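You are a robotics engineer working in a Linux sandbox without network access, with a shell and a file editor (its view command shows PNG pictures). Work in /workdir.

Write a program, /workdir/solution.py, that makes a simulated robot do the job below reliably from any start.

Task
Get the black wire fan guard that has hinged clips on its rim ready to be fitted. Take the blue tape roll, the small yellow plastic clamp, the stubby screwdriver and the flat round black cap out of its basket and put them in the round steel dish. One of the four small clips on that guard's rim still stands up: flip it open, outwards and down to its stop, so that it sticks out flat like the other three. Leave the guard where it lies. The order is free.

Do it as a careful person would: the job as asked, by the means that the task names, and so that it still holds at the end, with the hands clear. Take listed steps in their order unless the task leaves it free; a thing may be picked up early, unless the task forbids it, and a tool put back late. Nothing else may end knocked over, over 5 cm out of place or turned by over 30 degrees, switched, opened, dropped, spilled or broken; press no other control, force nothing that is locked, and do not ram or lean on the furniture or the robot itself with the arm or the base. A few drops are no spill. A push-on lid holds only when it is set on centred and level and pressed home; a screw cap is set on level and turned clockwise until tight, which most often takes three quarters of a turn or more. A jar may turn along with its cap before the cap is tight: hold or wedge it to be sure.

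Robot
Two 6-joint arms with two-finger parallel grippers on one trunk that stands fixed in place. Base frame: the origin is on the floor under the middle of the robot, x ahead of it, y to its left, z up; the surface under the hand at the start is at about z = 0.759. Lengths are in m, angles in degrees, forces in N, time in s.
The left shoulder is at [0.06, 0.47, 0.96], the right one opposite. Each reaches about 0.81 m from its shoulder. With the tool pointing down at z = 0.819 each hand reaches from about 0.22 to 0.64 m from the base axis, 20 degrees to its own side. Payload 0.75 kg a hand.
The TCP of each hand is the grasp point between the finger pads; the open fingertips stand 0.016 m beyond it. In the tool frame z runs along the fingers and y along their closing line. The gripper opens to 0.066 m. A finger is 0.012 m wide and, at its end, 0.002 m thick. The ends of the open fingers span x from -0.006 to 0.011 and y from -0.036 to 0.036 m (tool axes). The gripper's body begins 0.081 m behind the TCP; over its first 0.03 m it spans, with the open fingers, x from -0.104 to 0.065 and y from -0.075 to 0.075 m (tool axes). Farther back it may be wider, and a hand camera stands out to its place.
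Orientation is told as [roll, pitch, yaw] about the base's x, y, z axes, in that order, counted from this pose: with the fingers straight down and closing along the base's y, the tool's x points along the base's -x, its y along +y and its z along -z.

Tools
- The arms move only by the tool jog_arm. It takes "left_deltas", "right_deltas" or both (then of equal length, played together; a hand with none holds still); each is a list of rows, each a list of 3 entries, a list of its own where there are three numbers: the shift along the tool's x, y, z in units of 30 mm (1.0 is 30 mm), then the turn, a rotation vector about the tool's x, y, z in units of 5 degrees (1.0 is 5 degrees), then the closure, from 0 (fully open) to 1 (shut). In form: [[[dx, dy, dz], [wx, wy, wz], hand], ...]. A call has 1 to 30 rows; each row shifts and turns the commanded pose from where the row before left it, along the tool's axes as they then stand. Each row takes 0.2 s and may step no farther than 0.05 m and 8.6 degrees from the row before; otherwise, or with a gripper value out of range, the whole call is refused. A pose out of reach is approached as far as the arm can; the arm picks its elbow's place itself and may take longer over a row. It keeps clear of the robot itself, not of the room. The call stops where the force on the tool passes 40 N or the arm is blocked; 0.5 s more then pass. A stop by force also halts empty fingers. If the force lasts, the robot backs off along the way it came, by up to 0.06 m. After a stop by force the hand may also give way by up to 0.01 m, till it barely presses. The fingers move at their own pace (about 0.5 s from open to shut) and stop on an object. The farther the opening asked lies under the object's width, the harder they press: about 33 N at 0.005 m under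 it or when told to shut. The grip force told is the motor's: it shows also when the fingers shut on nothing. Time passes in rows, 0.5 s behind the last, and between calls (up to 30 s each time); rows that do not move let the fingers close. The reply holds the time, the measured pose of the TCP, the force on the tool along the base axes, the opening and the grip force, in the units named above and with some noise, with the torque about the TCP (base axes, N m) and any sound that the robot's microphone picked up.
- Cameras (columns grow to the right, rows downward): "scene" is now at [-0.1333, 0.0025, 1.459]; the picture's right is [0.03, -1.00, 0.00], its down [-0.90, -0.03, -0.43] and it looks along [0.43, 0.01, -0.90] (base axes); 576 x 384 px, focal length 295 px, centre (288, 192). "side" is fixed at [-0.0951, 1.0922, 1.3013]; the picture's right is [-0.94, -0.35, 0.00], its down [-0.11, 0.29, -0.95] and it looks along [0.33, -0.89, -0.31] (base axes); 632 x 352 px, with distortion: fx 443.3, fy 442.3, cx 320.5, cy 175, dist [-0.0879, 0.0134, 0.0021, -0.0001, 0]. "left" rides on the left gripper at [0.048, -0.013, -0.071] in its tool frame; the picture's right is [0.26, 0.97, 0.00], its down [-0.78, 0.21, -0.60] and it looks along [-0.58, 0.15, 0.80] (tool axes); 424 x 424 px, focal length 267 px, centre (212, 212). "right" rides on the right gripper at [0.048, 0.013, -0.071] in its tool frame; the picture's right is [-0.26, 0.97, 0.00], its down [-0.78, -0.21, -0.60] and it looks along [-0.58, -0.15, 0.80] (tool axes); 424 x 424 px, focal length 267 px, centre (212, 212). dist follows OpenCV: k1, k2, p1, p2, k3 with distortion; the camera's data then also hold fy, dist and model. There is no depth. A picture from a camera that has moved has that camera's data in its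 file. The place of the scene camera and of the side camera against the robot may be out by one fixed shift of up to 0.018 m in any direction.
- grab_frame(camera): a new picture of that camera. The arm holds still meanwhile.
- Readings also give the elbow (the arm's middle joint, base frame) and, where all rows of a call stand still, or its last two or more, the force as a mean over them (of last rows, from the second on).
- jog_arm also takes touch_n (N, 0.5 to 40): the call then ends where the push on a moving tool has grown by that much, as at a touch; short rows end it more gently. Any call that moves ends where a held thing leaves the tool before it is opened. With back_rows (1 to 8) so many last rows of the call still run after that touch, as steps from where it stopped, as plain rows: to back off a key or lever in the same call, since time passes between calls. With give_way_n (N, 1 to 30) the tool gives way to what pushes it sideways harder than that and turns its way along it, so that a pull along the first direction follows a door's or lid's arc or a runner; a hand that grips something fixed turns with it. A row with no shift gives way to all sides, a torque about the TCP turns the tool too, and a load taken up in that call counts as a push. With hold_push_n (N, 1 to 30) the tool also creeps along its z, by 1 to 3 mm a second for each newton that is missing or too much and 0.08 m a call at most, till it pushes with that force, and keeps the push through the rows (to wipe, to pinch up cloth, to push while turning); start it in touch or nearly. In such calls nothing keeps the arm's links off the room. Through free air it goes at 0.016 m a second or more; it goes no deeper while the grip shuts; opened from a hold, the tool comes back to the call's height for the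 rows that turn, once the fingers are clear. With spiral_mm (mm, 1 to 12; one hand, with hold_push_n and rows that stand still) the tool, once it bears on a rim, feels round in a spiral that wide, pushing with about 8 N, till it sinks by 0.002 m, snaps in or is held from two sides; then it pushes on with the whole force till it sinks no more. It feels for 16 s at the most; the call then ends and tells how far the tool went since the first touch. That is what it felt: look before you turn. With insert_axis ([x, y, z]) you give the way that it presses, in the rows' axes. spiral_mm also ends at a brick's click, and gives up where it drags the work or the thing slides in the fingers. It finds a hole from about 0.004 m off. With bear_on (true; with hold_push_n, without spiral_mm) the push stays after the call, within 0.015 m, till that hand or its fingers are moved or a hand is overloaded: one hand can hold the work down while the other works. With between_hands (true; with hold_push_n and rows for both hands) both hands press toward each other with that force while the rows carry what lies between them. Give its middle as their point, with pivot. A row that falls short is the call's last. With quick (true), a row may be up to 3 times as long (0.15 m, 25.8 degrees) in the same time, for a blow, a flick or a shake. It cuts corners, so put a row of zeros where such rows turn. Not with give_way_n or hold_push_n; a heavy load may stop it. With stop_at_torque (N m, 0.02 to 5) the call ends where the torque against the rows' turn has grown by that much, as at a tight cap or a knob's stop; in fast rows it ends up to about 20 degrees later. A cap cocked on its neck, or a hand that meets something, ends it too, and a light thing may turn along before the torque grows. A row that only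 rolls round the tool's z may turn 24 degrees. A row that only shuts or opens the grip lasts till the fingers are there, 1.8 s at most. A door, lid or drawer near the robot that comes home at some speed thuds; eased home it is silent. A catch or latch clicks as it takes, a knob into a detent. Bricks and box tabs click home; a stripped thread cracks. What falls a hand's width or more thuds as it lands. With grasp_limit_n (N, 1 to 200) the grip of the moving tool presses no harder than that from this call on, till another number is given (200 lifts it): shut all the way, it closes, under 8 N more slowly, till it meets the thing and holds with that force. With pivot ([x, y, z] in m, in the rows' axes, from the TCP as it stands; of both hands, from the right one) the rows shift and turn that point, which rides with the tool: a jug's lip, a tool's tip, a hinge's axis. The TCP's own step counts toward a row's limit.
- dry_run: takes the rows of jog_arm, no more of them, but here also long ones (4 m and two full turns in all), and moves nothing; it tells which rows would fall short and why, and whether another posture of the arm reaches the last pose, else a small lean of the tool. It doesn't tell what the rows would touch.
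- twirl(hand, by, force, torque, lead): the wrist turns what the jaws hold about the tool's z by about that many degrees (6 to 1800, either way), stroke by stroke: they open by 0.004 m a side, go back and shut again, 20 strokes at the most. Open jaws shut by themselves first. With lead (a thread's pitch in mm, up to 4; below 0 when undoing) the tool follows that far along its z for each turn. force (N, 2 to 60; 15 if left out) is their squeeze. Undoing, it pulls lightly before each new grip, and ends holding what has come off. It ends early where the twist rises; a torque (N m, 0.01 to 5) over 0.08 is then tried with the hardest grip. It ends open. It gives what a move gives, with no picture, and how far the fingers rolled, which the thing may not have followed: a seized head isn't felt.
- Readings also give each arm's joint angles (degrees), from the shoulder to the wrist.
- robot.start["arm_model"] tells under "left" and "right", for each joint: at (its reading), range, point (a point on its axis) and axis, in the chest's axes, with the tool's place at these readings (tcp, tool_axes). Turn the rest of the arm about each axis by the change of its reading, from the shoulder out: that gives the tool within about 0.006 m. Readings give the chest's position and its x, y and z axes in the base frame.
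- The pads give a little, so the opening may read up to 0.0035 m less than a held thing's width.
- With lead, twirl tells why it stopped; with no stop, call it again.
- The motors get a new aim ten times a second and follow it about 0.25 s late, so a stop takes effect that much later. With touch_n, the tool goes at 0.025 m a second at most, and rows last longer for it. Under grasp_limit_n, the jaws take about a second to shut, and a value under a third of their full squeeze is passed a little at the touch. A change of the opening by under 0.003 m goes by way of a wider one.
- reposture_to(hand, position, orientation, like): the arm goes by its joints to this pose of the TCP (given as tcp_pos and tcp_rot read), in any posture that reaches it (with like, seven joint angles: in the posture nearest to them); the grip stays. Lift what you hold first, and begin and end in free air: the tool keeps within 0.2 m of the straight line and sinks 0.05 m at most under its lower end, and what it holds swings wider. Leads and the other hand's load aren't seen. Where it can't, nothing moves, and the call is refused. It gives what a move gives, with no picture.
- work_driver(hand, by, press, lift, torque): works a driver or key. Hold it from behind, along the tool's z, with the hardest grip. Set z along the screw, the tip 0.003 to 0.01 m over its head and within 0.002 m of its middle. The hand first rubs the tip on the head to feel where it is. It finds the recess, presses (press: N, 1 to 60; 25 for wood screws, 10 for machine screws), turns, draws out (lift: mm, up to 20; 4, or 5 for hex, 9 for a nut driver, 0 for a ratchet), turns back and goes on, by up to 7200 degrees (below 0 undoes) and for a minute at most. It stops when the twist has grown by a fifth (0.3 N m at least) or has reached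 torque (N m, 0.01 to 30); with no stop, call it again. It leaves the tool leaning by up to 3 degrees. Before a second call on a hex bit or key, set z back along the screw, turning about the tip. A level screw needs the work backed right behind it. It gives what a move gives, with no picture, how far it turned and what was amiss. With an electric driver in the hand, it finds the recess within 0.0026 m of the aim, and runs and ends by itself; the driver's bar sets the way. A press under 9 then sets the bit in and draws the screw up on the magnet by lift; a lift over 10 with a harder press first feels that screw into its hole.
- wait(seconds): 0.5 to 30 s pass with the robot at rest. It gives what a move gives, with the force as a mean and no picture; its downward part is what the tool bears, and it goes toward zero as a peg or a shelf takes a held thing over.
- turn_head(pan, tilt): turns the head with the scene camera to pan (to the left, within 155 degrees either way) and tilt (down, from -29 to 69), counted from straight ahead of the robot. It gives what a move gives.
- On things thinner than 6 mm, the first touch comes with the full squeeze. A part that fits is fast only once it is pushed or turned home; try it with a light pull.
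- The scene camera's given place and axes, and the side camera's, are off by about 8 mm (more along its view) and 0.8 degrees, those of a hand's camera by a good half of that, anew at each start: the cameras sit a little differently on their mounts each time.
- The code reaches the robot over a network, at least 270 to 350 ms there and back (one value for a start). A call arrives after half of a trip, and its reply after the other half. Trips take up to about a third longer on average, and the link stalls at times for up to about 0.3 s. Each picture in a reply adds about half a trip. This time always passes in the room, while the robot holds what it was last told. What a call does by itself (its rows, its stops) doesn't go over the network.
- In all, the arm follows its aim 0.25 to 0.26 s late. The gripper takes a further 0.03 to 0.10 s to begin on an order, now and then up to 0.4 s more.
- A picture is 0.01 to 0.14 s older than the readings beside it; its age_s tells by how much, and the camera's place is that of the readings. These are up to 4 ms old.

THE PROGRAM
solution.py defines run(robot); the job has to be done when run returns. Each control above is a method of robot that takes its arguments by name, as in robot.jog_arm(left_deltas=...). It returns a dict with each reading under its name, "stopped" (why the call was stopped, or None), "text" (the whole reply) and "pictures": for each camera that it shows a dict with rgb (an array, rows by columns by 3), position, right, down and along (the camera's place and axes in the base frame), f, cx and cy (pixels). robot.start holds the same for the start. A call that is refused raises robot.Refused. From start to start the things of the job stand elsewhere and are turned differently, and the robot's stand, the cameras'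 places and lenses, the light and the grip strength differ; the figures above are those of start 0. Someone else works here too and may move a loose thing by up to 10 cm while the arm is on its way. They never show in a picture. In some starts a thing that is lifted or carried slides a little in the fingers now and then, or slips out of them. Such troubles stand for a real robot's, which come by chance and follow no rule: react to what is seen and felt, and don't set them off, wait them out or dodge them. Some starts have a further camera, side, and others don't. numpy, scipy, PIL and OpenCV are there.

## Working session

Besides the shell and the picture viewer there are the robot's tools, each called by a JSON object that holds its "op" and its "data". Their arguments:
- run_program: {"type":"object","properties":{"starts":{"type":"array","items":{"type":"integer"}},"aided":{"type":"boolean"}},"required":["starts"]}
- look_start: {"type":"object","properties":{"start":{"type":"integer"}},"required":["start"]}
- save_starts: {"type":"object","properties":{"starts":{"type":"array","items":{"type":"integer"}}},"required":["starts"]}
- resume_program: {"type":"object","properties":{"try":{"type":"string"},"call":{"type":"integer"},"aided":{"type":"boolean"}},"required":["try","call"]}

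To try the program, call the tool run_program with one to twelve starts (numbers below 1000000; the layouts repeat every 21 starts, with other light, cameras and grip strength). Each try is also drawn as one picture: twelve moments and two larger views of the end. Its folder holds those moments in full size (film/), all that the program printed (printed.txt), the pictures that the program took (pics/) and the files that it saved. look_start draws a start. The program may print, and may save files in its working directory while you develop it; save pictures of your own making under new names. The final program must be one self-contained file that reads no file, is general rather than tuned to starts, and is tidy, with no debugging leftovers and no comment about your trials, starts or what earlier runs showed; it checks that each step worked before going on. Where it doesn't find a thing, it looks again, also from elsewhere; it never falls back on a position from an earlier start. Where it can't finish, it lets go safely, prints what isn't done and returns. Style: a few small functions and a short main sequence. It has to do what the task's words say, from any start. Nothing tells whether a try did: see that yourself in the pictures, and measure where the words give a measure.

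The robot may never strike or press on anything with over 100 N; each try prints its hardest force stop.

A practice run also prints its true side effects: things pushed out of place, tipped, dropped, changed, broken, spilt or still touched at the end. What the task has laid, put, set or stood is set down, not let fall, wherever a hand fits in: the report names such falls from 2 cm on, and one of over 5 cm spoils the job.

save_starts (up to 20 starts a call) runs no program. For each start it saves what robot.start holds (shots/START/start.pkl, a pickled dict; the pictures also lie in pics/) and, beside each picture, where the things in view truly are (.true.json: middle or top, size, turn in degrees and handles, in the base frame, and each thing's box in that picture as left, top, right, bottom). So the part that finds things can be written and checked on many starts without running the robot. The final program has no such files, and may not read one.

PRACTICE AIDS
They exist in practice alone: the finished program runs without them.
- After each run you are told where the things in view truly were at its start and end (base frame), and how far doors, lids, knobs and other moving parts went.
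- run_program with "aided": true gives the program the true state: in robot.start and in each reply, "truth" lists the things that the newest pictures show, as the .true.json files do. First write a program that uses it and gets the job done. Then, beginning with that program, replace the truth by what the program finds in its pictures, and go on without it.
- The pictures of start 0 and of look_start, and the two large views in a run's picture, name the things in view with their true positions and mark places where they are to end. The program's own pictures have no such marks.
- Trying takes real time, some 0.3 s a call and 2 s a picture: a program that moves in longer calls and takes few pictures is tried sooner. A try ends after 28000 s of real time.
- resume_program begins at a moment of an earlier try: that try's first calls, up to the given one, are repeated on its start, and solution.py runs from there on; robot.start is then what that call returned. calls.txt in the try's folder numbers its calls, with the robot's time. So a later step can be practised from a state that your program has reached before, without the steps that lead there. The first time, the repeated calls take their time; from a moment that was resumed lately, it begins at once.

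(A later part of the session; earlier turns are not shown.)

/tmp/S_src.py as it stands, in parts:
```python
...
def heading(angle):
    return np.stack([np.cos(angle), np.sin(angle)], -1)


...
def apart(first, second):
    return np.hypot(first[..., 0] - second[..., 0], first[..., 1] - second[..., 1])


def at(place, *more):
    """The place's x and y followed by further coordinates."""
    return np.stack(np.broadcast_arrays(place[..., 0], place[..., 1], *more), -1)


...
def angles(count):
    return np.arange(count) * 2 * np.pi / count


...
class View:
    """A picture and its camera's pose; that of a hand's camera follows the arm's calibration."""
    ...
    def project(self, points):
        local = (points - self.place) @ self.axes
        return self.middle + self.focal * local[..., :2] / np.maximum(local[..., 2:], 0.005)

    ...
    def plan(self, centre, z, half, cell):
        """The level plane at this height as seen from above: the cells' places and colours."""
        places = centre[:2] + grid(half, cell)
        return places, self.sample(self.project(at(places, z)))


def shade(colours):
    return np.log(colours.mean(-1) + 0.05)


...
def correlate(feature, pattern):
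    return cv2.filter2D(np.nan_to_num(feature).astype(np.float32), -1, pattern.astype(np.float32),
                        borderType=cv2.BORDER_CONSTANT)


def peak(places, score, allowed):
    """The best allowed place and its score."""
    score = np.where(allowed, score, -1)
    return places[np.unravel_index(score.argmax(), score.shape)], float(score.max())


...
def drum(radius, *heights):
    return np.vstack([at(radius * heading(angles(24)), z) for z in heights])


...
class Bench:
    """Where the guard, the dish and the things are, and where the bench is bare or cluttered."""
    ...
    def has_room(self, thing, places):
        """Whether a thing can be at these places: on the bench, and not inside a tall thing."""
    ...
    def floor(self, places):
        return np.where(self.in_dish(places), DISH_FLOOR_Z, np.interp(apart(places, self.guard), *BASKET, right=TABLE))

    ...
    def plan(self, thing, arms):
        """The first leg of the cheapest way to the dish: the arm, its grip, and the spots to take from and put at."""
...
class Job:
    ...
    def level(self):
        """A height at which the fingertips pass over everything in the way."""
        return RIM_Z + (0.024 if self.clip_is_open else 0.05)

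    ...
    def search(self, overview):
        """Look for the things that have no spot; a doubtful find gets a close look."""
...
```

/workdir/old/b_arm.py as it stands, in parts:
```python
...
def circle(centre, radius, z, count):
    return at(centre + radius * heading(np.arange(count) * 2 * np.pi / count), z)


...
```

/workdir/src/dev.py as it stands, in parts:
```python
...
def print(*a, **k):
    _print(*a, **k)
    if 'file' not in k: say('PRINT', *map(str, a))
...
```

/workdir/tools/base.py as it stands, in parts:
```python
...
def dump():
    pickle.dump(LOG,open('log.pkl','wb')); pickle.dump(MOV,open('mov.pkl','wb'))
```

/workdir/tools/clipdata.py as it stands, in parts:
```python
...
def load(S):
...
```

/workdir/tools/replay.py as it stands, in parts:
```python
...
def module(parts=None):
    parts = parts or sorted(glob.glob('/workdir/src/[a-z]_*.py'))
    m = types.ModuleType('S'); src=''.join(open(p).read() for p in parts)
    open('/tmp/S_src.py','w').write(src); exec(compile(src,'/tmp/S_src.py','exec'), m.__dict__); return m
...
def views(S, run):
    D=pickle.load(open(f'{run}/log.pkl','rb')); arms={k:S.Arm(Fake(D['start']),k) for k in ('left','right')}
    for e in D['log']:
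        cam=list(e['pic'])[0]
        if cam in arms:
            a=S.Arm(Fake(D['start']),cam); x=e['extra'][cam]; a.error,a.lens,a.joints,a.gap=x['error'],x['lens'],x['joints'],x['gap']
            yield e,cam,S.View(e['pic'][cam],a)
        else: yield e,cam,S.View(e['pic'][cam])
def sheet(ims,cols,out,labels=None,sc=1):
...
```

```bash
cd /workdir && cat src/f_job.py src/dev.py
```

```text
# ---------------------------------------------------------------- the job

def clip_arc(guard, angle, yaw, lean):
    """Poses that lead the fingertips round a clip's hinge, from inside the rim to below its outside."""
    up, outward = np.vstack([0.02 * heading(np.radians([-45, -20, 5, 30, 55, 80])), [-0.009, 0.02]]).T
    return at(guard + (RIM_R + outward)[:, None] * heading(angle), RIM_Z + up + 0.004 * np.sin(lean), yaw, lean)


def clip_outlook(arm, guard, angle, yaw, lean):
    """A pose from which the camera sees a clip from along the rim and a little inside it."""
    sight = 0.085 * heading(yaw) + 0.028 * heading(angle)
    yaw = bearing(sight) + bearing(arm.lens)
    return at(guard + RIM_R * heading(angle) - sight - (attitude(yaw, lean) @ arm.lens)[:2], RIM_Z + 0.055, yaw, lean)


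class Job:
    def __init__(self, robot):
        self.robot, self.bench = robot, Bench()
        self.arms = [Arm(robot, side) for side in ("left", "right")]
        self.clip_is_open, self.clip_tries, self.searches = False, 0, 0
        self.pushed_clip = self.load = self.taken_from = None

    @property
    def level(self):
        """A height at which the fingertips pass over everything in the way."""
        return RIM_Z + (0.024 if self.clip_is_open else 0.05)

    def travel(self, arm, goal):
        """Go to a pose, on a way that bends back from clutter but keeps a load over the bench."""
        start, goal, detours = arm.pose(), arm.unwound(goal), np.arange(6)
        vias = (start + goal) / 2 - np.outer(detours, [0.03, 0, 0, 0, 0])
        paths = np.concatenate([np.linspace(start, vias, 8), np.linspace(vias, goal, 8)])
        cost = arm.strain(paths) + self.bench.crowding(paths)
        cost += arm.holds() * shortfall(self.bench.look_up(self.bench.to_edge, paths), 0.03, 0.01)
        arm.move([vias[np.argmin(cost.mean(0) + 0.15 * detours)], goal])

    def park(self, but=None):
        for arm in self.arms:
            if arm is not but and apart(arm.pose(), arm.home) > 0.04:
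                if self.bench.guard is None:
                    arm.move([arm.home])
                else:
                    self.travel(arm, arm.home)

    def use(self, arm):
        """Get the other arm out of the way and have this one calibrated."""
        self.park(but=arm)
        if arm.guard_views is None:
            self.calibrate(arm)
        return arm

    def nearest(self, place):
        return self.use(min(self.arms, key=lambda arm: apart(arm.shoulder, place)))

    def overlook(self, arm, target, z, swing=0.0):
        """Look at a place from this height, from as close as the arm gets."""
        yaw, backs = bearing(target[:2] - arm.shoulder[:2]) + swing, 0.3 * (z - RIM_Z) + np.arange(40) * 0.01
        poses = at(target[:2] - backs[:, None] * heading(yaw), z, yaw, 0.0)
        self.travel(arm, poses[np.argmin(arm.strain(poses) + self.bench.crowding(poses) + 20 * backs)])
        return arm.look()

    def calibrate(self, arm):
        guard = self.bench.guard
        far = apart(arm.shoulder, guard) > REACH
        views = [self.overlook(arm, guard, z - 0.04 * far, swing / (1 + far))
                 for z, swing in ((0.96, -0.5), (0.94, 0.5))]
        calibrate_lens(arm, views)
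        error, agree = calibrate_wrist(views, guard)
        if agree < 200:
            raise Trouble(f"the {arm.side} hand's camera does not make out the guard")
        arm.error, arm.guard_views = error, views

    def survey(self):
        """Find the guard, the dish and every thing anew."""
        bench, stored, dish = self.bench, self.bench.stored(), self.bench.dish
        self.park()
        for arm in self.arms:
            arm.guard_views = None
        for pan, tilt in ((0, 58), (25, 58), (-25, 58), (0, 45)):
            self.robot.turn_head(pan=pan, tilt=tilt)
            overview = View(self.robot.grab_frame(camera="scene")["pictures"]["scene"])
            if bench.chart(overview):
                break
        else:
            raise Trouble("the guard and the dish are not in sight")
        for thing in bench.things:
            thing.spot = thing.spot + at(bench.dish - dish, 0.0) if thing in stored else None
        self.inspect_dish()
        self.search(overview)

    def inspect_dish(self, latest=None):
        """Look into the dish and note where it is and what lies in it; thin things may be covered."""
        bench = self.bench
        view = self.overlook(self.nearest(bench.dish), bench.dish, 0.9)
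        dish, score = spot_dish(view, bench.dish, 0.04, 0.001)
        if score < 0.2:
            raise Trouble("the dish is not where it was")
        bench.move_dish(dish)
        covered = any(not thing.is_thin for thing in bench.contents())
        for thing in bench.contents() + bench.missing():
            if not (covered and thing.is_thin and thing in bench.stored() and thing is not latest):
                thing.spot = thing.find(view, at(dish, 0.0), DISH_FLOOR_R, bench)

    def views_around(self, overview):
        """Views of the basket, of the whole bench, then of its parts; each with the middle and radius to search."""
        bench = self.bench
        middle = (bench.guard + bench.dish) / 2
        for view in self.nearest(bench.guard).guard_views:
            yield view, bench.guard, 0.16
        yield overview, middle, 0.38
        parts = [part for part in middle + grid(0.28, 0.14).reshape(-1, 2) if bench.look_up(bench.worktop, part)]
        for target in [bench.guard, bench.dish] + sorted(parts, key=lambda part: apart(part, middle))[:12]:
            for swing in (0.7, -0.7):
                yield self.overlook(self.nearest(target), target, 0.93, swing), target, 0.16

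    def search(self, overview):
        """Look for the things that have no spot; a doubtful find gets a close look."""
        bench = self.bench
        for view, middle, radius in self.views_around(overview):
            sure, hint = (1.0, 0.0) if view is overview else (0.62, 0.3)
            for thing in bench.missing()[::-1]:
                spot, likeness = thing.seek(view, at(middle, 0.0), radius, bench)
                if likeness > sure:
                    thing.spot = spot
                elif likeness > hint:
                    close_view = self.overlook(self.nearest(spot), spot, self.level + 0.02)
                    thing.spot = thing.find(close_view, spot, 0.05, bench)
            if not bench.missing():
                return
        self.searches += 1

    def check_clip(self, arm, angle, yaw, lean):
        """Look closely at a clip; tells its exact angle and whether it lies flat."""
        guard = self.bench.guard
        self.travel(arm, clip_outlook(arm, guard, angle, yaw, lean))
        view = arm.look()
        error, agree = fit_rings([view], guard, arm.error, [0.005, 0.005, 0.01, 0.01, 0.001])
        angle, swing, fit = measure_clip(view, guard, angle)
        if agree < 40 or fit < 0.4:
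            raise Trouble("the clip is not where it was")
        arm.error = error
        return angle, swing > np.radians(87)

    def flip_clip(self, arm, angle, yaw, lean):
        """Push a clip outward and down with the shut fingers, unless it is seen to lie flat."""
        for _ in range(3):
            angle, is_flat = self.check_clip(arm, angle, yaw, lean)
            if is_flat:
                return
            path = clip_arc(self.bench.guard, angle, yaw, lean)
            arm.opening = 0.0
            arm.move([raised(path[0], self.level), path[0] + 0.02 * RISE])
            arm.move([path[0] + 0.003 * RISE], step=0.01)
            arm.move(path[1:], step=0.004, free=False)
            arm.lift(self.level)
            arm.opening, self.pushed_clip = OPEN, angle
        raise Trouble("the clip does not lie flat")

    def open_clip(self):
        """Go through the clips, from the one that looked least flat, till one is flipped; later, see to that one."""
        bench, clips, self.clip_is_open = self.bench, self.bench.clips, False
        if self.pushed_clip is not None:
            clips = [min(clips, key=lambda angle: abs(wrap(angle - self.pushed_clip)))]
        self.clip_tries += 1
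        for angle in clips:
            costs = {}
            for arm, (flip, lean) in product(self.arms, STANCES):
                way = angle, angle + np.pi / 2 + flip, lean
                poses = np.vstack([clip_arc(bench.guard, *way), clip_outlook(arm, bench.guard, *way)])
                costs[arm, way] = (arm.strain(poses) + bench.crowding(poses)).max()
            arm, way = min(costs, key=costs.get)
            if costs[arm, way] < 10:
                self.flip_clip(self.use(arm), *way)
                if self.pushed_clip is not None:
                    self.clip_is_open = True
                    return

    def locate(self, arm, thing, spot, grip):
        """Take a close look at a thing; tells whether it lies about where it was thought to."""
        pose = self.bench.hold(thing, spot, grip)
        self.travel(arm, raised(pose - 0.03 * pose[4] * np.r_[2 * heading(pose[3]), 0, 0, 0], self.level + 0.004))
        thing.spot = thing.find(arm.look(), spot, 0.05, self.bench)
        if thing.spot is None:
            raise Trouble(f"the {thing.name} is not where it was")
        return apart(thing.discs(thing.spot), thing.discs(spot)).max() < 0.012

    def take(self, arm, thing, grip):
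        self.load, self.taken_from = thing, (thing.spot, grip)
        arm.opening = min(grip.width + (LET_GO if self.bench.in_dish(thing.spot) else APPROACH), OPEN)
        if arm.lower(self.bench.hold(thing, thing.spot, grip), 0.012 * thing.is_thin) > 0.009:
            raise Trouble(f"the fingers do not get down beside the {thing.name}")
        arm.grip(0.0)
        thing.is_set_down = False
        if arm.holds(grip.width):
            arm.lift(max(self.level, thing.carry_z))
        if not arm.holds(grip.width):
            raise Trouble(f"the {thing.name} is not in the fingers")

    def carry(self, arm, spot, grip):
        """Bring the load over a spot, so high that it would hit nothing if it swivelled."""
        z = max(self.level, self.load.carry_z)
        if arm.pose()[2] < z - 0.01:
            arm.lift(z)
        self.travel(arm, raised(self.bench.hold(self.load, spot, grip), z))

    def set_down(self, arm, spot, grip):
        """Lower the load onto a spot and tell the height left."""
        thing = self.load
        left = arm.lower(self.bench.hold(thing, spot, grip), 0.012, thing.hang)
        if left > 0.025 and arm.holds(grip.width) and not (thing.is_round or thing.is_thin):
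            self.lay_flat(arm, grip)
            raise Trouble(f"the {thing.name} has swivelled in the fingers")
        return left

    def lay_flat(self, arm, grip):
        """Tilt a load that hangs down, and lead it down round its lower end, loosely held, on the bare bench."""
        thing, spot = self.load, self.bench.clear_spot(self.load, arm, grip)
        pose, pitches = self.bench.hold(thing, spot, grip), np.linspace(1.2, 0.4, 6)
        end = spot[2] + np.pi * (grip.along > 0)
        shifts = np.outer(thing.length * (1 - np.cos(pitches)), heading(end))
        leans = np.linspace(0.4, 0, 6) * np.cos(pose[3] - end)
        path = pose + at(shifts, thing.length * np.sin(pitches) - 0.01, 0, leans)
        self.carry(arm, spot, grip)
        arm.move([raised(path[0], thing.carry_z), path[0] + 0.015 * RISE])
        arm.grip(0.0, squeeze=4)
        arm.move(path, step=0.005, free=False)
        arm.lower(pose, 0.012)
        self.let_go(arm)

    def put(self, arm, thing, spot, grip):
        bench = self.bench
        self.carry(arm, spot, grip)
        if bench.in_dish(spot):
            dish, score = spot_dish(arm.look(), bench.dish, 0.02, 0.001)
            if score < 0.18:
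                raise Trouble("the dish is not where it was")
            spot = spot + at(dish - bench.dish, 0.0)
            bench.move_dish(dish)
        left = self.set_down(arm, spot, grip)
        if not arm.holds():
            raise Trouble(f"the {thing.name} has slipped out")
        if left > min(0.016 + 0.004 * thing.failures, 0.03):
            raise Trouble(f"the {thing.name} does not get down")
        self.let_go(arm)
        thing.spot, thing.is_set_down = spot, True

    def let_go(self, arm):
        arm.grip(arm.gap + LET_GO)
        arm.lift(self.level + 0.004)
        arm.opening = OPEN

    def advance(self, thing):
        """Bring a thing into the dish, or to where the next leg of its way begins."""
        bench = self.bench
        arm, grip, start, goal = bench.plan(thing, self.arms)
        thing.failures += 1
        if self.locate(self.use(arm), thing, start, grip):
            self.take(arm, thing, grip)
            self.put(arm, thing, goal, grip)
            if bench.in_dish(goal):
                expected = {thing, *bench.stored()}
                self.inspect_dish(thing)
                if expected - set(bench.stored()):
                    raise Trouble("not everything that was put in the dish is seen to lie there")
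        thing.failures -= 1

    def free_hands(self):
        """Put back what a hand still holds, and raise the hands."""
        for arm in self.arms:
            if arm.holds():
                self.carry(arm, *self.taken_from)
                self.set_down(arm, *self.taken_from)
            if arm.opening < OPEN or arm.pose()[2] < self.level - 0.01:
                self.let_go(arm)

    def move_things(self):
        bench = self.bench
        for _ in range(30):
            waiting = [thing for thing in bench.unstored() if thing.spot is not None and thing.failures < 8]
            if not waiting:
                break
            self.advance(waiting[0])
        if bench.missing() and self.searches < 3:
            raise Trouble(f"the {bench.missing()[0].name} is not to be seen")

    def undone(self):
        left = [f"the {thing.name} is not laid in the dish" for thing in self.bench.unstored()]
        return left + ["the clip is not open"] * (not self.clip_is_open)


def attempt(robot, *steps):
    """Run steps till one goes wrong; tells whether none did."""
    try:
        for step in steps:
            step()
    except (Trouble, robot.Refused) as trouble:
        print("Trouble:", trouble)
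        return False
    return True


def run(robot):
    job = Job(robot)
    for _ in range(14):
        clip_first = [job.open_clip] * (job.clip_tries < 3 and not job.clip_is_open)
        if attempt(robot, job.free_hands, job.survey, *clip_first, job.move_things, job.open_clip):
            break
    attempt(robot, job.free_hands, job.park)
    print("Not done: " + "; ".join(job.undone()) if job.undone() else "Done.")


# ---- development only
import pickle as _pk, inspect as _insp, traceback as _tb
NAMES = dict(zip(("stubby screwdriver", "black cap", "tape roll", "yellow clamp"), ('stubby screwdriver', 'base cap', 'insulating tape', 'plain yoke clamp')))
class Rec:
    def __init__(s, robot):
        s._r = robot; s.start = robot.start; s.Refused = robot.Refused; s.log = []; s.last = robot.start; s.truth = {}
        s.f = open('dev.txt', 'w'); s.n = 0; s._t(robot.start)
    def _t(s, r):
        for t in r.get('truth', []): s.truth[t['name']] = dict(t, n=s.n)
    def __getattr__(s, name):
        fn = getattr(s._r, name)
        def call(**kw):
            r = fn(**kw); s.n += 1; s._t(r)
            if name == 'grab_frame':
                B = JOB[0].bench
                s.log.append(dict(n=s.n, pic=r['pictures'], truth=dict(s.truth), extra=EXTRA(), why=[f.function for f in _insp.stack(0)[1:8] if not f.function.startswith(('_', 'wrapped'))],
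                                  guard=B.guard, dish=B.dish, spots={t.name: t.spot for t in B.things}))
            elif 'time_s' in r: s.last = r
            if r.get('stopped'): say('STOPPED', r['stopped'], '|', r['text'][:200].replace('\n', ';'))
            for line in r['text'].split('\n'):
                if 'sound' in line or 'heard' in line: say('SOUND', line)
            return r
        return call
    def save(s):
        _pk.dump(dict(start=s.start, log=s.log), open('log.pkl', 'wb')); s.f.flush()
REC = None; JOB = []
def EXTRA(): return {a.side: dict(error=a.error.copy(), lens=a.lens.copy(), joints=a.joints.copy(), gap=a.gap) for a in JOB[0].arms}
def _fmt(x):
    if isinstance(x, np.ndarray): return np.array2string(x, precision=4, suppress_small=True, max_line_width=200)
    if isinstance(x, (float, np.floating)): return round(float(x), 4)
    if isinstance(x, (tuple, list)): return '(' + ' '.join(str(_fmt(y)) for y in x) + ')'
    return getattr(x, 'name', None) or getattr(x, 'side', None) or (x if isinstance(x, (str, int, bool, np.bool_, dict)) or x is None else '.')
def say(*a): print(f'[{REC.n} {REC.last["time_s"]:.0f}s]', *map(_fmt, a), file=REC.f, flush=True)
def tr(name):
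    t = REC.truth.get(NAMES.get(name, name), {}); return {k: t[k] for k in ('centre', 'yaw', 'tilt', 'now', 'n') if k in t}
def _hook(owner, name, after):
    fn = owner[name] if isinstance(owner, dict) else getattr(owner, name)
    def wrapped(*a, **k):
        r = fn(*a, **k); after(r, *a, **k); return r
    owner.__setitem__(name, wrapped) if isinstance(owner, dict) else setattr(owner, name, wrapped)
_hook(Job, '__init__', lambda r, s, robot: JOB.append(s))
def _mv(r, s, path, **k):
    e = s.pose() - s.unwound(path[-1]); say('      mv', s.side[0], path[-1].round(3), 'err', (e[:3] * 1e3).round(1), np.degrees(e[3:]).round(1), 'gap', s.gap, REC.last[s.side + '_finger_force'], 'F', REC.last[s.side + '_ft_force'], 'elb', int(np.degrees(s.joints[2])))
_hook(Arm, 'move', _mv)
_hook(Arm, 'lower', lambda r, s, *a: say('   lower', s, round(r * 1e3, 1)))
_hook(Arm, 'grip', lambda r, s, o, **k: say('   grip', s, o, s.gap))
_hook(Thing, 'seek', lambda r, s, v, near, half, *b: say('  seek', s, near, half, '->', r, tr(s.name)))
_hook(Bench, 'plan', lambda r, s, t, arms: say('PLAN', t, r))
_hook(Bench, 'chart', lambda r, s, v: say('CHART', r, s.guard, s.dish, tr('rear fan guard'), tr('steel parts dish')))
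_hook(Job, 'calibrate', lambda r, s, a: say('CAL', a, a.lens + TIP, np.degrees(a.error[:2]), a.error[2:]))
_hook(Job, 'open_clip', lambda r, s: say('CLIP', tr('left front guard clip'), tr('rear fan guard')))
_hook(globals(), 'fit_rings', lambda r, v, c, b, d: say('  rings', r[1], (r[0] - b) * 1e3))
_hook(globals(), 'find_clips', lambda r, *a: say('  clips', np.degrees(r)))
_hook(globals(), 'measure_clip', lambda r, *a: say('  mark', np.degrees(r[0]), np.degrees(r[1]), r[2], tr('left front guard clip')))
_hook(globals(), 'spot_dish', lambda r, v, near, *a: say('  dish', r, (r[0] - near) * 1e3, tr('steel parts dish')))
_print = print
def print(*a, **k):
    _print(*a, **k)
    if 'file' not in k: say('PRINT', *map(str, a))
_run = run
def run(robot):
    global REC
    REC = Rec(robot)
    try: _run(REC)
    finally: REC.save()
```

```bash
cd /workdir && export OMP_NUM_THREADS=1 && cat tools/pics.py tools/replay.py tools/show.sh tools/likes.py; python3 tools/pics.py 4 0.9 023_start109:66,70,80,97,100,104,113
```

```text
"""pics.py cols scale run:n,n run:n ...  -> /tmp/a.png"""
import sys; sys.path.insert(0,'/workdir/tools')
from replay import *
S=module(); ims=[];lab=[]
for spec in sys.argv[3:]:
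    run,ns=spec.split(':'); ns=list(map(int,ns.split(',')))
    V={e['n']:(e,c,v) for e,c,v in views(S,'/workdir/runs/'+run) if e['n'] in ns}
    for n in ns:
        e,c,v=V[n]; im=v.whole.copy()
        if c!='scene': m=np.isnan(v.rgb[...,0]); im[m]=0.7*im[m]+[60,0,0]
        ims.append(im); lab.append(f'{run} {n} {c}')
sheet(ims,int(sys.argv[1]),'/tmp/a.png',lab,float(sys.argv[2]))
import sys, pickle, numpy as np, cv2, glob, os
import types
def module(parts=None):
    parts = parts or sorted(glob.glob('/workdir/src/[a-z]_*.py'))
    m = types.ModuleType('S'); src=''.join(open(p).read() for p in parts)
    open('/tmp/S_src.py','w').write(src); exec(compile(src,'/tmp/S_src.py','exec'), m.__dict__); return m
class Fake:
    def __init__(s,start): s.start=start
def views(S, run):
    D=pickle.load(open(f'{run}/log.pkl','rb')); arms={k:S.Arm(Fake(D['start']),k) for k in ('left','right')}
    for e in D['log']:
        cam=list(e['pic'])[0]
        if cam in arms:
            a=S.Arm(Fake(D['start']),cam); x=e['extra'][cam]; a.error,a.lens,a.joints,a.gap=x['error'],x['lens'],x['joints'],x['gap']
            yield e,cam,S.View(e['pic'][cam],a)
        else: yield e,cam,S.View(e['pic'][cam])
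def sheet(ims,cols,out,labels=None,sc=1):
    ims=[np.ascontiguousarray(np.nan_to_num(i,nan=128).clip(0,255).astype(np.uint8)) for i in ims]
    ims=[np.ascontiguousarray((i if i.ndim==3 else np.dstack([i]*3))[...,::-1]) for i in ims]
    if sc!=1: ims=[cv2.resize(i,None,fx=sc,fy=sc,interpolation=cv2.INTER_AREA if sc<1 else cv2.INTER_CUBIC) for i in ims]
    if labels:
        for i,l in zip(ims,labels): cv2.putText(i,str(l),(3,i.shape[0]-6),0,0.45,(0,0,0),3); cv2.putText(i,str(l),(3,i.shape[0]-6),0,0.45,(0,255,255),1)
    H=max(i.shape[0] for i in ims);W=max(i.shape[1] for i in ims)
    ims=[cv2.copyMakeBorder(i,0,H-i.shape[0],0,W-i.shape[1],0) for i in ims]
    while len(ims)%cols: ims.append(np.zeros_like(ims[0]))
    cv2.imwrite(out,np.vstack([np.hstack(ims[i:i+cols]) for i in range(0,len(ims),cols)]))
#!/bin/bash
# show.sh run from to  : compact log
awk -v a=${2:-0} -v b=${3:-9999} '{n=$1; gsub(/\[/,"",n); if(n+0>=a && n+0<=b) print}' runs/$1/dev.txt | sed -E "s/'(centre|yaw|tilt|now|n)': //g; s/ +/ /g" | cut -c1-${W:-200}
import re,sys,glob,collections,numpy as np
rows=collections.defaultdict(list)
for f in sorted(sum((glob.glob(f'runs/{p}*/dev.txt') for p in sys.argv[1:]),[])):
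    for l in open(f):
        m=re.search(r'\[(\d+) .*seek (.*?) \[.*\] ([\d.]+) -> \(\[(.*?)\] (-?[\d.]+)\)',l)
        if m: rows[m[2],m[3]].append((float(m[5]),f.split('/')[1],m[1]))
for k in sorted(rows):
    v=sorted(rows[k]); s=np.array([x[0] for x in v])
    print(k,len(v),'hist',np.histogram(s,np.arange(0,1.05,0.05))[0])
    if k[1] in('0.05','0.064'): print('     ',[(round(a,2),b[:3]+b[9:],c) for a,b,c in v if 0.33<a<0.62][:14])
```

View /tmp/a.png

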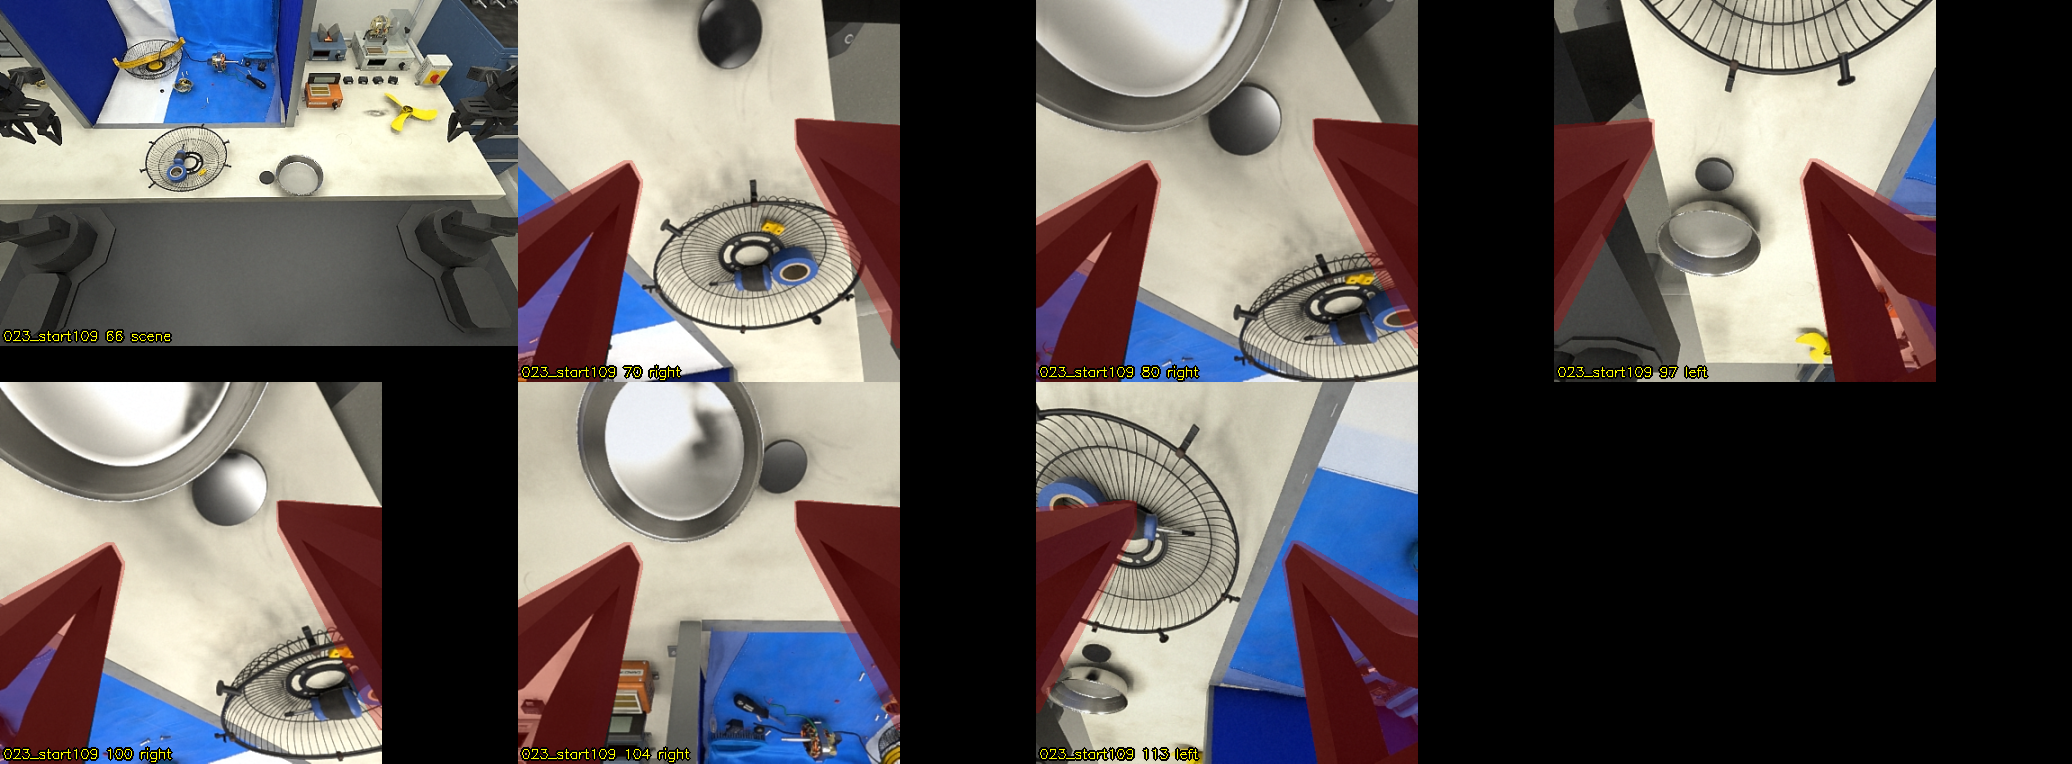

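```bash
cd /workdir && export OMP_NUM_THREADS=1 && ls runs | awk -F_ '{print $1}' | uniq -c | tr '\n' ' '; ls runs/023_start109; python3 - <<'E'
import pickle,glob
for r in sorted(glob.glob('runs/*/log.pkl')):
    if r[5:8]<'015': continue
    try:
        D=pickle.load(open(r,'rb'))
        print(r[5:-8],len(D['log']),bool(D['log'][-1]['truth']),end=' | ')
    except Exception as e: print(r,e)
D=pickle.load(open('runs/023_start109/log.pkl','rb'))
print(); print(D['log'][10].keys()); print(D['log'][10]['truth']['base cap']); print(D['log'][10]['why'])
E
```

```text
      1 003       3 004       1 005       3 006       1 007       6 008       1 009      12 010       4 011       6 012      12 013       6 014      12 015       1 016       1 017       1 018       1 019       1 020      12 021      12 022       6 023 calls.txt
dev.txt
film
film.png
log.pkl
pics
printed.txt
solution.py
015_start16 33 True | 015_start18 28 True | 015_start20 28 True | 015_start4 24 True | 015_start43 24 True | 015_start45 24 True | 015_start49 24 True | 015_start52 22 True | 015_start55 41 True | 015_start57 38 True | 015_start6 18 True | 015_start9 24 True | 016_start20 2 True | 017_start16 2 True | 018_start16 2 True | 019_start16 2 True | 020_start20 2 True | 021_start100 30 False | 021_start101 25 False | 021_start102 23 False | 021_start103 24 False | 021_start104 20 False | 021_start105 28 False | 021_start106 32 False | 021_start107 48 False | 021_start108 25 False | 021_start109 33 False | 021_start110 31 False | 021_start111 18 False | 022_start112 33 False | 022_start113 23 False | 022_start114 134 False | 022_start115 24 False | 022_start116 26 False | 022_start117 26 False | 022_start118 91 False | 022_start119 43 False | 022_start120 24 False | 022_start121 28 False | 022_start122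 24 False | 022_start123 23 False | 023_start104 74 True | 023_start107 28 True | 023_start109 135 True | 023_start112 95 True | 023_start119 78 True | 023_start20 21 True | 
dict_keys(['n', 'pic', 'truth', 'extra', 'why', 'guard', 'dish', 'spots'])
{'name': 'base cap', 'centre': [0.305, 0.017, 0.763], 'size': [0.05, 0.049, 0.008], 'yaw': -61.0, 'tilt': 0, 'foot_top_z': [0.759, 0.767], 'n': 49}
['look', 'locate', 'advance', 'move_things', 'attempt', 'run', 'run']
```

```bash
cd /workdir && export OMP_NUM_THREADS=1 && cat > tools/capset.py <<'E'
"""collect every seek of the cap (view + bench + result) -> /tmp/capset.pkl"""
import sys,re; sys.path.insert(0,'/workdir/tools')
from replay import *
S=module(); out=[]
for run in sorted(glob.glob('/workdir/runs/015*')+glob.glob('/workdir/runs/02[123]*')):
    seeks={}
    for l in open(run+'/dev.txt'):
        m=re.search(r'\[(\d+) .*seek black cap \[(.*?)\] ([\d.]+) -> \(\[(.*?)\] (-?[\d.]+)\)',l)
        if m: seeks.setdefault(int(m[1]),[]).append((np.array(m[2].split(),float),float(m[3]),np.array(m[4].split(),float),float(m[5])))
    for e,cam,v in views(S,run):
        if cam=='scene': continue
        for near,half,spot,like in seeks.get(e['n'],[]):
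            if 'calibrate' in e['why']: continue
            out.append(dict(run=run[14:],n=e['n'],rgb=v.whole.astype(np.uint8),nan=np.packbits(np.isnan(v.rgb[...,0])),white=v.white,focal=v.focal,middle=v.middle,place=v.place,axes=v.axes,
              near=near,half=half,spot=spot,like=like,guard=e['guard'],dish=e['dish'],spots=e['spots'],why=e['why'],truth=e['truth'].get('base cap')))
pickle.dump(out,open('/tmp/capset.pkl','wb')); print(len(out))
E
python3 tools/capset.py; python3 - <<'E'
import pickle,collections,numpy as np
D=pickle.load(open('/tmp/capset.pkl','rb'))
c=collections.defaultdict(list)
for d in D: c[d['half'],d['why'][1],d['why'][2]].append(d['like'])
for k in c: print(k,len(c[k]),np.histogram(c[k],np.arange(0,1.05,0.1))[0])
E
```

```text
417
(0.064, 'overlook', 'inspect_dish') 182 [42  6  8  0  1 14 22 29 36 24]
(0.05, 'locate', 'advance') 82 [ 0  0  0  0  0  1 25 38 16  2]
(0.05, 'overlook', 'search') 26 [5 8 3 2 0 0 2 4 2 0]
(0.16, 'overlook', 'search') 5 [0 0 0 0 0 2 3 0 0 0]
(0.16, 'overlook', 'inspect_dish') 2 [0 0 0 0 0 0 2 0 0 0]
(0.16, 'overlook', 'views_around') 120 [24 53 28 12  3  0  0  0  0  0]
```

```bash
cd /workdir && export OMP_NUM_THREADS=1 && cat > /tmp/ev.py <<'E'
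import sys; sys.path.insert(0,'/workdir/tools')
from replay import *
from scipy import ndimage
S=module(); D=pickle.load(open('/tmp/capset.pkl','rb'))
def mk(d):
    v=S.View.__new__(S.View); v.whole=d['rgb'].astype(np.float32); m=np.unpackbits(d['nan'])[:424*424].reshape(424,424)>0
    v.rgb=np.where(m[...,None],np.nan,v.whole).astype(np.float32)
    for k in('white','focal','middle','place','axes'): setattr(v,k,d[k])
    b=S.Bench(); b.guard,b.dish=d['guard'],d['dish']; b.corner=np.array([-1,-1.]); b.worktop=np.ones((400,400),bool)
    for t in b.things: t.spot=d['spots'][t.name]
    return v,b
def slopes(level):
    down,across=np.gradient(cv2.GaussianBlur(level.astype(np.float32),(5,5),0.8))
    return np.nan_to_num(down+1j*across)
def outline(cap,v,b,near,half,cell,soft=0.03):
    z=b.floor(near)+cap.height
    places,col=v.plan(near,z,half+0.04,cell)
    e=slopes(S.shade(col)); e/=np.abs(e)+soft
    eye=v.place-S.at(near,z); size=round(0.04/cell); lab=np.zeros((2*size+1,)*2,np.uint8)
    p=S.drum(0.0245,0.002,0.006)-cap.height*S.UP
    flat=eye[:2]+(p-eye)[:,:2]*eye[2]/(eye-p)[:,2:]
    cv2.fillConvexPoly(lab,cv2.convexHull((16*(flat[:,::-1]/cell+size)).round().astype(np.int32)),1,shift=4)
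    k=-slopes(lab); k/=np.abs(k).sum()
    sc=S.correlate(e.real,k.real)+S.correlate(e.imag,k.imag)
    return S.peak(places,sc,(S.apart(places,near)<half)&b.has_room(cap,places))
if __name__=='__main__':
  R=[]
  for i,d in enumerate(D):
    v,b=mk(d); cap=b.things[0]
    near,half=d['near'],d['half']
    if half==0.01: continue
    p,s=outline(cap,v,b,near,half,0.002)
    p2,s2=outline(cap,v,b,p,0.01,0.0008)
    R.append((i,d['run'],d['n'],half,d['like'],s,s2,S.apart(p2,d['spot']),p2))
  pickle.dump(R,open('/tmp/R.pkl','wb'))
  for half in (0.05,0.064,0.16):
    T=[r for r in R if r[3]==half and r[4]>0.5]; F=[r for r in R if r[3]==half and r[4]<=0.5]
    H=lambda L,k:np.histogram([r[k] for r in L],np.arange(0,1.05,0.1))[0]
    print(half,'true',H(T,5),H(T,6),'far',sum(r[7]>0.005 for r in T),'\n   other',H(F,5),H(F,6))
    print('   ',[(r[1],r[2],round(r[4],2),round(r[5],2),round(r[6],2)) for r in F if max(r[5],r[6])>0.4])
E
python3 /tmp/ev.py
```

```text
0.05 true [ 0  0  0  0  0  0 10 34 34 12] [ 0  0  0  0  0  0 20 21 32 17] far 0 
   other [0 0 0 6 7 4 1 0 0 0] [0 0 6 4 5 2 1 0 0 0]
    [('022_start118', 250, 0.3, 0.45, 0.38), ('022_start118', 326, 0.3, 0.44, 0.37), ('023_start109', 80, 0.33, 0.62, 0.64), ('023_start109', 100, 0.14, 0.53, 0.48), ('023_start109', 127, 0.16, 0.43, 0.23), ('023_start109', 154, 0.04, 0.6, 0.43), ('023_start109', 249, 0.19, 0.45, 0.51), ('023_start109', 285, 0.21, 0.45, 0.43), ('023_start109', 321, 0.04, 0.6, 0.43), ('023_start109', 338, 0.19, 0.46, 0.51), ('023_start109', 374, 0.23, 0.46, 0.44), ('023_start109', 410, 0.03, 0.56, 0.39)]
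0.064 true [  0   0   0   0   0   0  15   7 103   0] [  0   0   0   0   0   8   0   5 105   7] far 0 
   other [ 0  0  3 33 19  2  0  0  0  0] [ 0 13 33  9  1  0  0  1  0  0]
    [('015_start4', 10, 0.09, 0.43, 0.28), ('015_start6', 10, 0.05, 0.46, 0.3), ('021_start109', 10, 0.11, 0.44, 0.29), ('021_start111', 10, 0.03, 0.44, 0.29), ('022_start112', 10, 0.05, 0.4, 0.26), ('022_start115', 10, 0.05, 0.41, 0.27), ('022_start115', 120, 0.49, 0.58, 0.71), ('022_start118', 80, 0.06, 0.48, 0.26), ('022_start118', 142, 0.09, 0.47, 0.31), ('022_start118', 170, 0.26, 0.45, 0.34), ('022_start118', 233, 0.25, 0.44, 0.35), ('022_start118', 309, 0.25, 0.45, 0.34), ('022_start118', 371, 0.26, 0.41, 0.32), ('022_start119', 78, 0.1, 0.41, 0.25), ('023_start109', 10, 0.1, 0.44, 0.28), ('023_start109', 72, 0.11, 0.43, 0.27), ('023_start109', 208, 0.24, 0.58, 0.46), ('023_start109', 232, 0.26, 0.44, 0.35), ('023_start109', 241, 0.22, 0.44, 0.36), ('023_start109', 330, 0.23, 0.43, 0.37), ('023_start112', 10, 0.05, 0.42, 0.26)]
0.16 true [2 0 0 0 0 2 2 1 0 0] [2 0 0 0 0 2 3 0 0 0] far 2 
   other [ 0  0 28 32 29 21  4  4  2  0] [ 1 33 42 26  2  8  2  4  2  0]
    [('022_start118', 92, 0.2, 0.41, 0.28), ('022_start118', 94, 0.07, 0.42, 0.3), ('022_start118', 97, 0.24, 0.58, 0.06), ('022_start118', 99, 0.09, 0.46, 0.22), ('022_start118', 110, 0.11, 0.52, 0.32), ('022_start118', 114, 0.16, 0.45, 0.31), ('022_start118', 245, 0.21, 0.48, 0.39), ('022_start118', 247, 0.31, 0.63, 0.51), ('022_start118', 252, 0.22, 0.62, 0.12), ('022_start118', 254, 0.17, 0.46, 0.19), ('022_start118', 265, 0.14, 0.48, 0.31), ('022_start118', 267, 0.28, 0.42, 0.33), ('022_start118', 269, 0.15, 0.47, 0.33), ('022_start118', 321, 0.18, 0.45, 0.34), ('022_start118', 323, 0.32, 0.65, 0.53), ('022_start118', 328, 0.2, 0.61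, 0.12), ('022_start118', 330, 0.18, 0.51, 0.19), ('022_start118', 341, 0.12, 0.46, 0.28), ('022_start118', 343, 0.28, 0.42, 0.3), ('022_start118', 345, 0.15, 0.48, 0.35), ('023_start109', 88, 0.33, 0.41, 0.24), ('023_start109', 92, 0.12, 0.42, 0.33), ('023_start109', 95, 0.21, 0.58, 0.6), ('023_start109', 97, 0.31, 0.8, 0.79), ('023_start109', 102, 0.05, 0.57, 0.44), ('023_start109', 104, 0.14, 0.56, 0.6), ('023_start109', 113, 0.46, 0.79, 0.8), ('023_start109', 130, 0.28, 0.42, 0.3), ('023_start109', 137, 0.18, 0.57, 0.51), ('023_start109', 140, 0.07, 0.41, 0.28), ('023_start109', 150, 0.24, 0.54, 0.39), ('023_start109', 152, 0.32, 0.52, 0.37), ('023_start109', 257, 0.36, 0.53, 0.39), ('023_start109', 261, 0.23, 0.43, 0.3), ('023_start109', 264, 0.21, 0.54, 0.58), ('023_start109', 266, 0.32, 0.8, 0.83), ('023_start109', 271, 0.26, 0.47, 0.37), ('023_start109', 273, 0.19, 0.48, 0.56), ('023_start109', 282, 0.43, 0.8, 0.79), ('023_start109', 294, 0.19, 0.58, 0.36), ('023_start109', 297, 0.24, 0.42, 0.29), ('023_start109', 299, 0.28, 0.47, 0.3), ('023_start109', 304, 0.2, 0.55, 0.5), ('023_start109', 307, 0.08, 0.41, 0.29), ('023_start109', 317, 0.07, 0.53, 0.4), ('023_start109', 319, 0.31, 0.54, 0.38), ('023_start109', 346, 0.33, 0.49, 0.36), ('023_start109', 350, 0.23, 0.44, 0.32), ('023_start109', 353, 0.21, 0.53, 0.59), ('023_start109', 355, 0.33, 0.8, 0.82), ('023_start109', 360, 0.27, 0.44, 0.34), ('023_start109', 362, 0.2, 0.5, 0.59), ('023_start109', 371, 0.42, 0.79, 0.75), ('023_start109', 383, 0.17, 0.58, 0.39), ('023_start109', 386, 0.22, 0.43, 0.3), ('023_start109', 388, 0.27, 0.47, 0.3), ('023_start109', 393, 0.2, 0.54, 0.47), ('023_start109', 396, 0.09, 0.41, 0.31), ('023_start109', 406, 0.05, 0.52, 0.39), ('023_start109', 408, 0.31, 0.53, 0.38)]
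```

```bash
cd /workdir && export OMP_NUM_THREADS=1 && cat > /tmp/ev2.py <<'E'
import sys; sys.path.insert(0,'/tmp')
from ev import *
R=pickle.load(open('/tmp/R.pkl','rb'))
want=[('022_start118',n) for n in (247,250,252,97)]+[('022_start115',120)]+[('023_start109',n) for n in (80,100,127,154,249,285,208,150,137,294)]
ims=[];lab=[]
for w in want:
    r=[r for r in R if (r[1],r[2])==w][0]; d=D[r[0]]; v,b=mk(d); im=v.whole.copy()
    for p in v.project(S.at(r[8]+0.0245*S.heading(S.angles(24)),b.floor(r[8])+0.004)): cv2.circle(im,tuple(np.round(p).astype(int).tolist()),1,(255,0,0),-1)
    ims.append(im); lab.append(f'{w} {r[4]:.2f} {r[5]:.2f} {r[6]:.2f}')
sheet(ims,5,'/tmp/a.png',lab,0.9)
E
python3 /tmp/ev2.py
```

```text
(no output)
```

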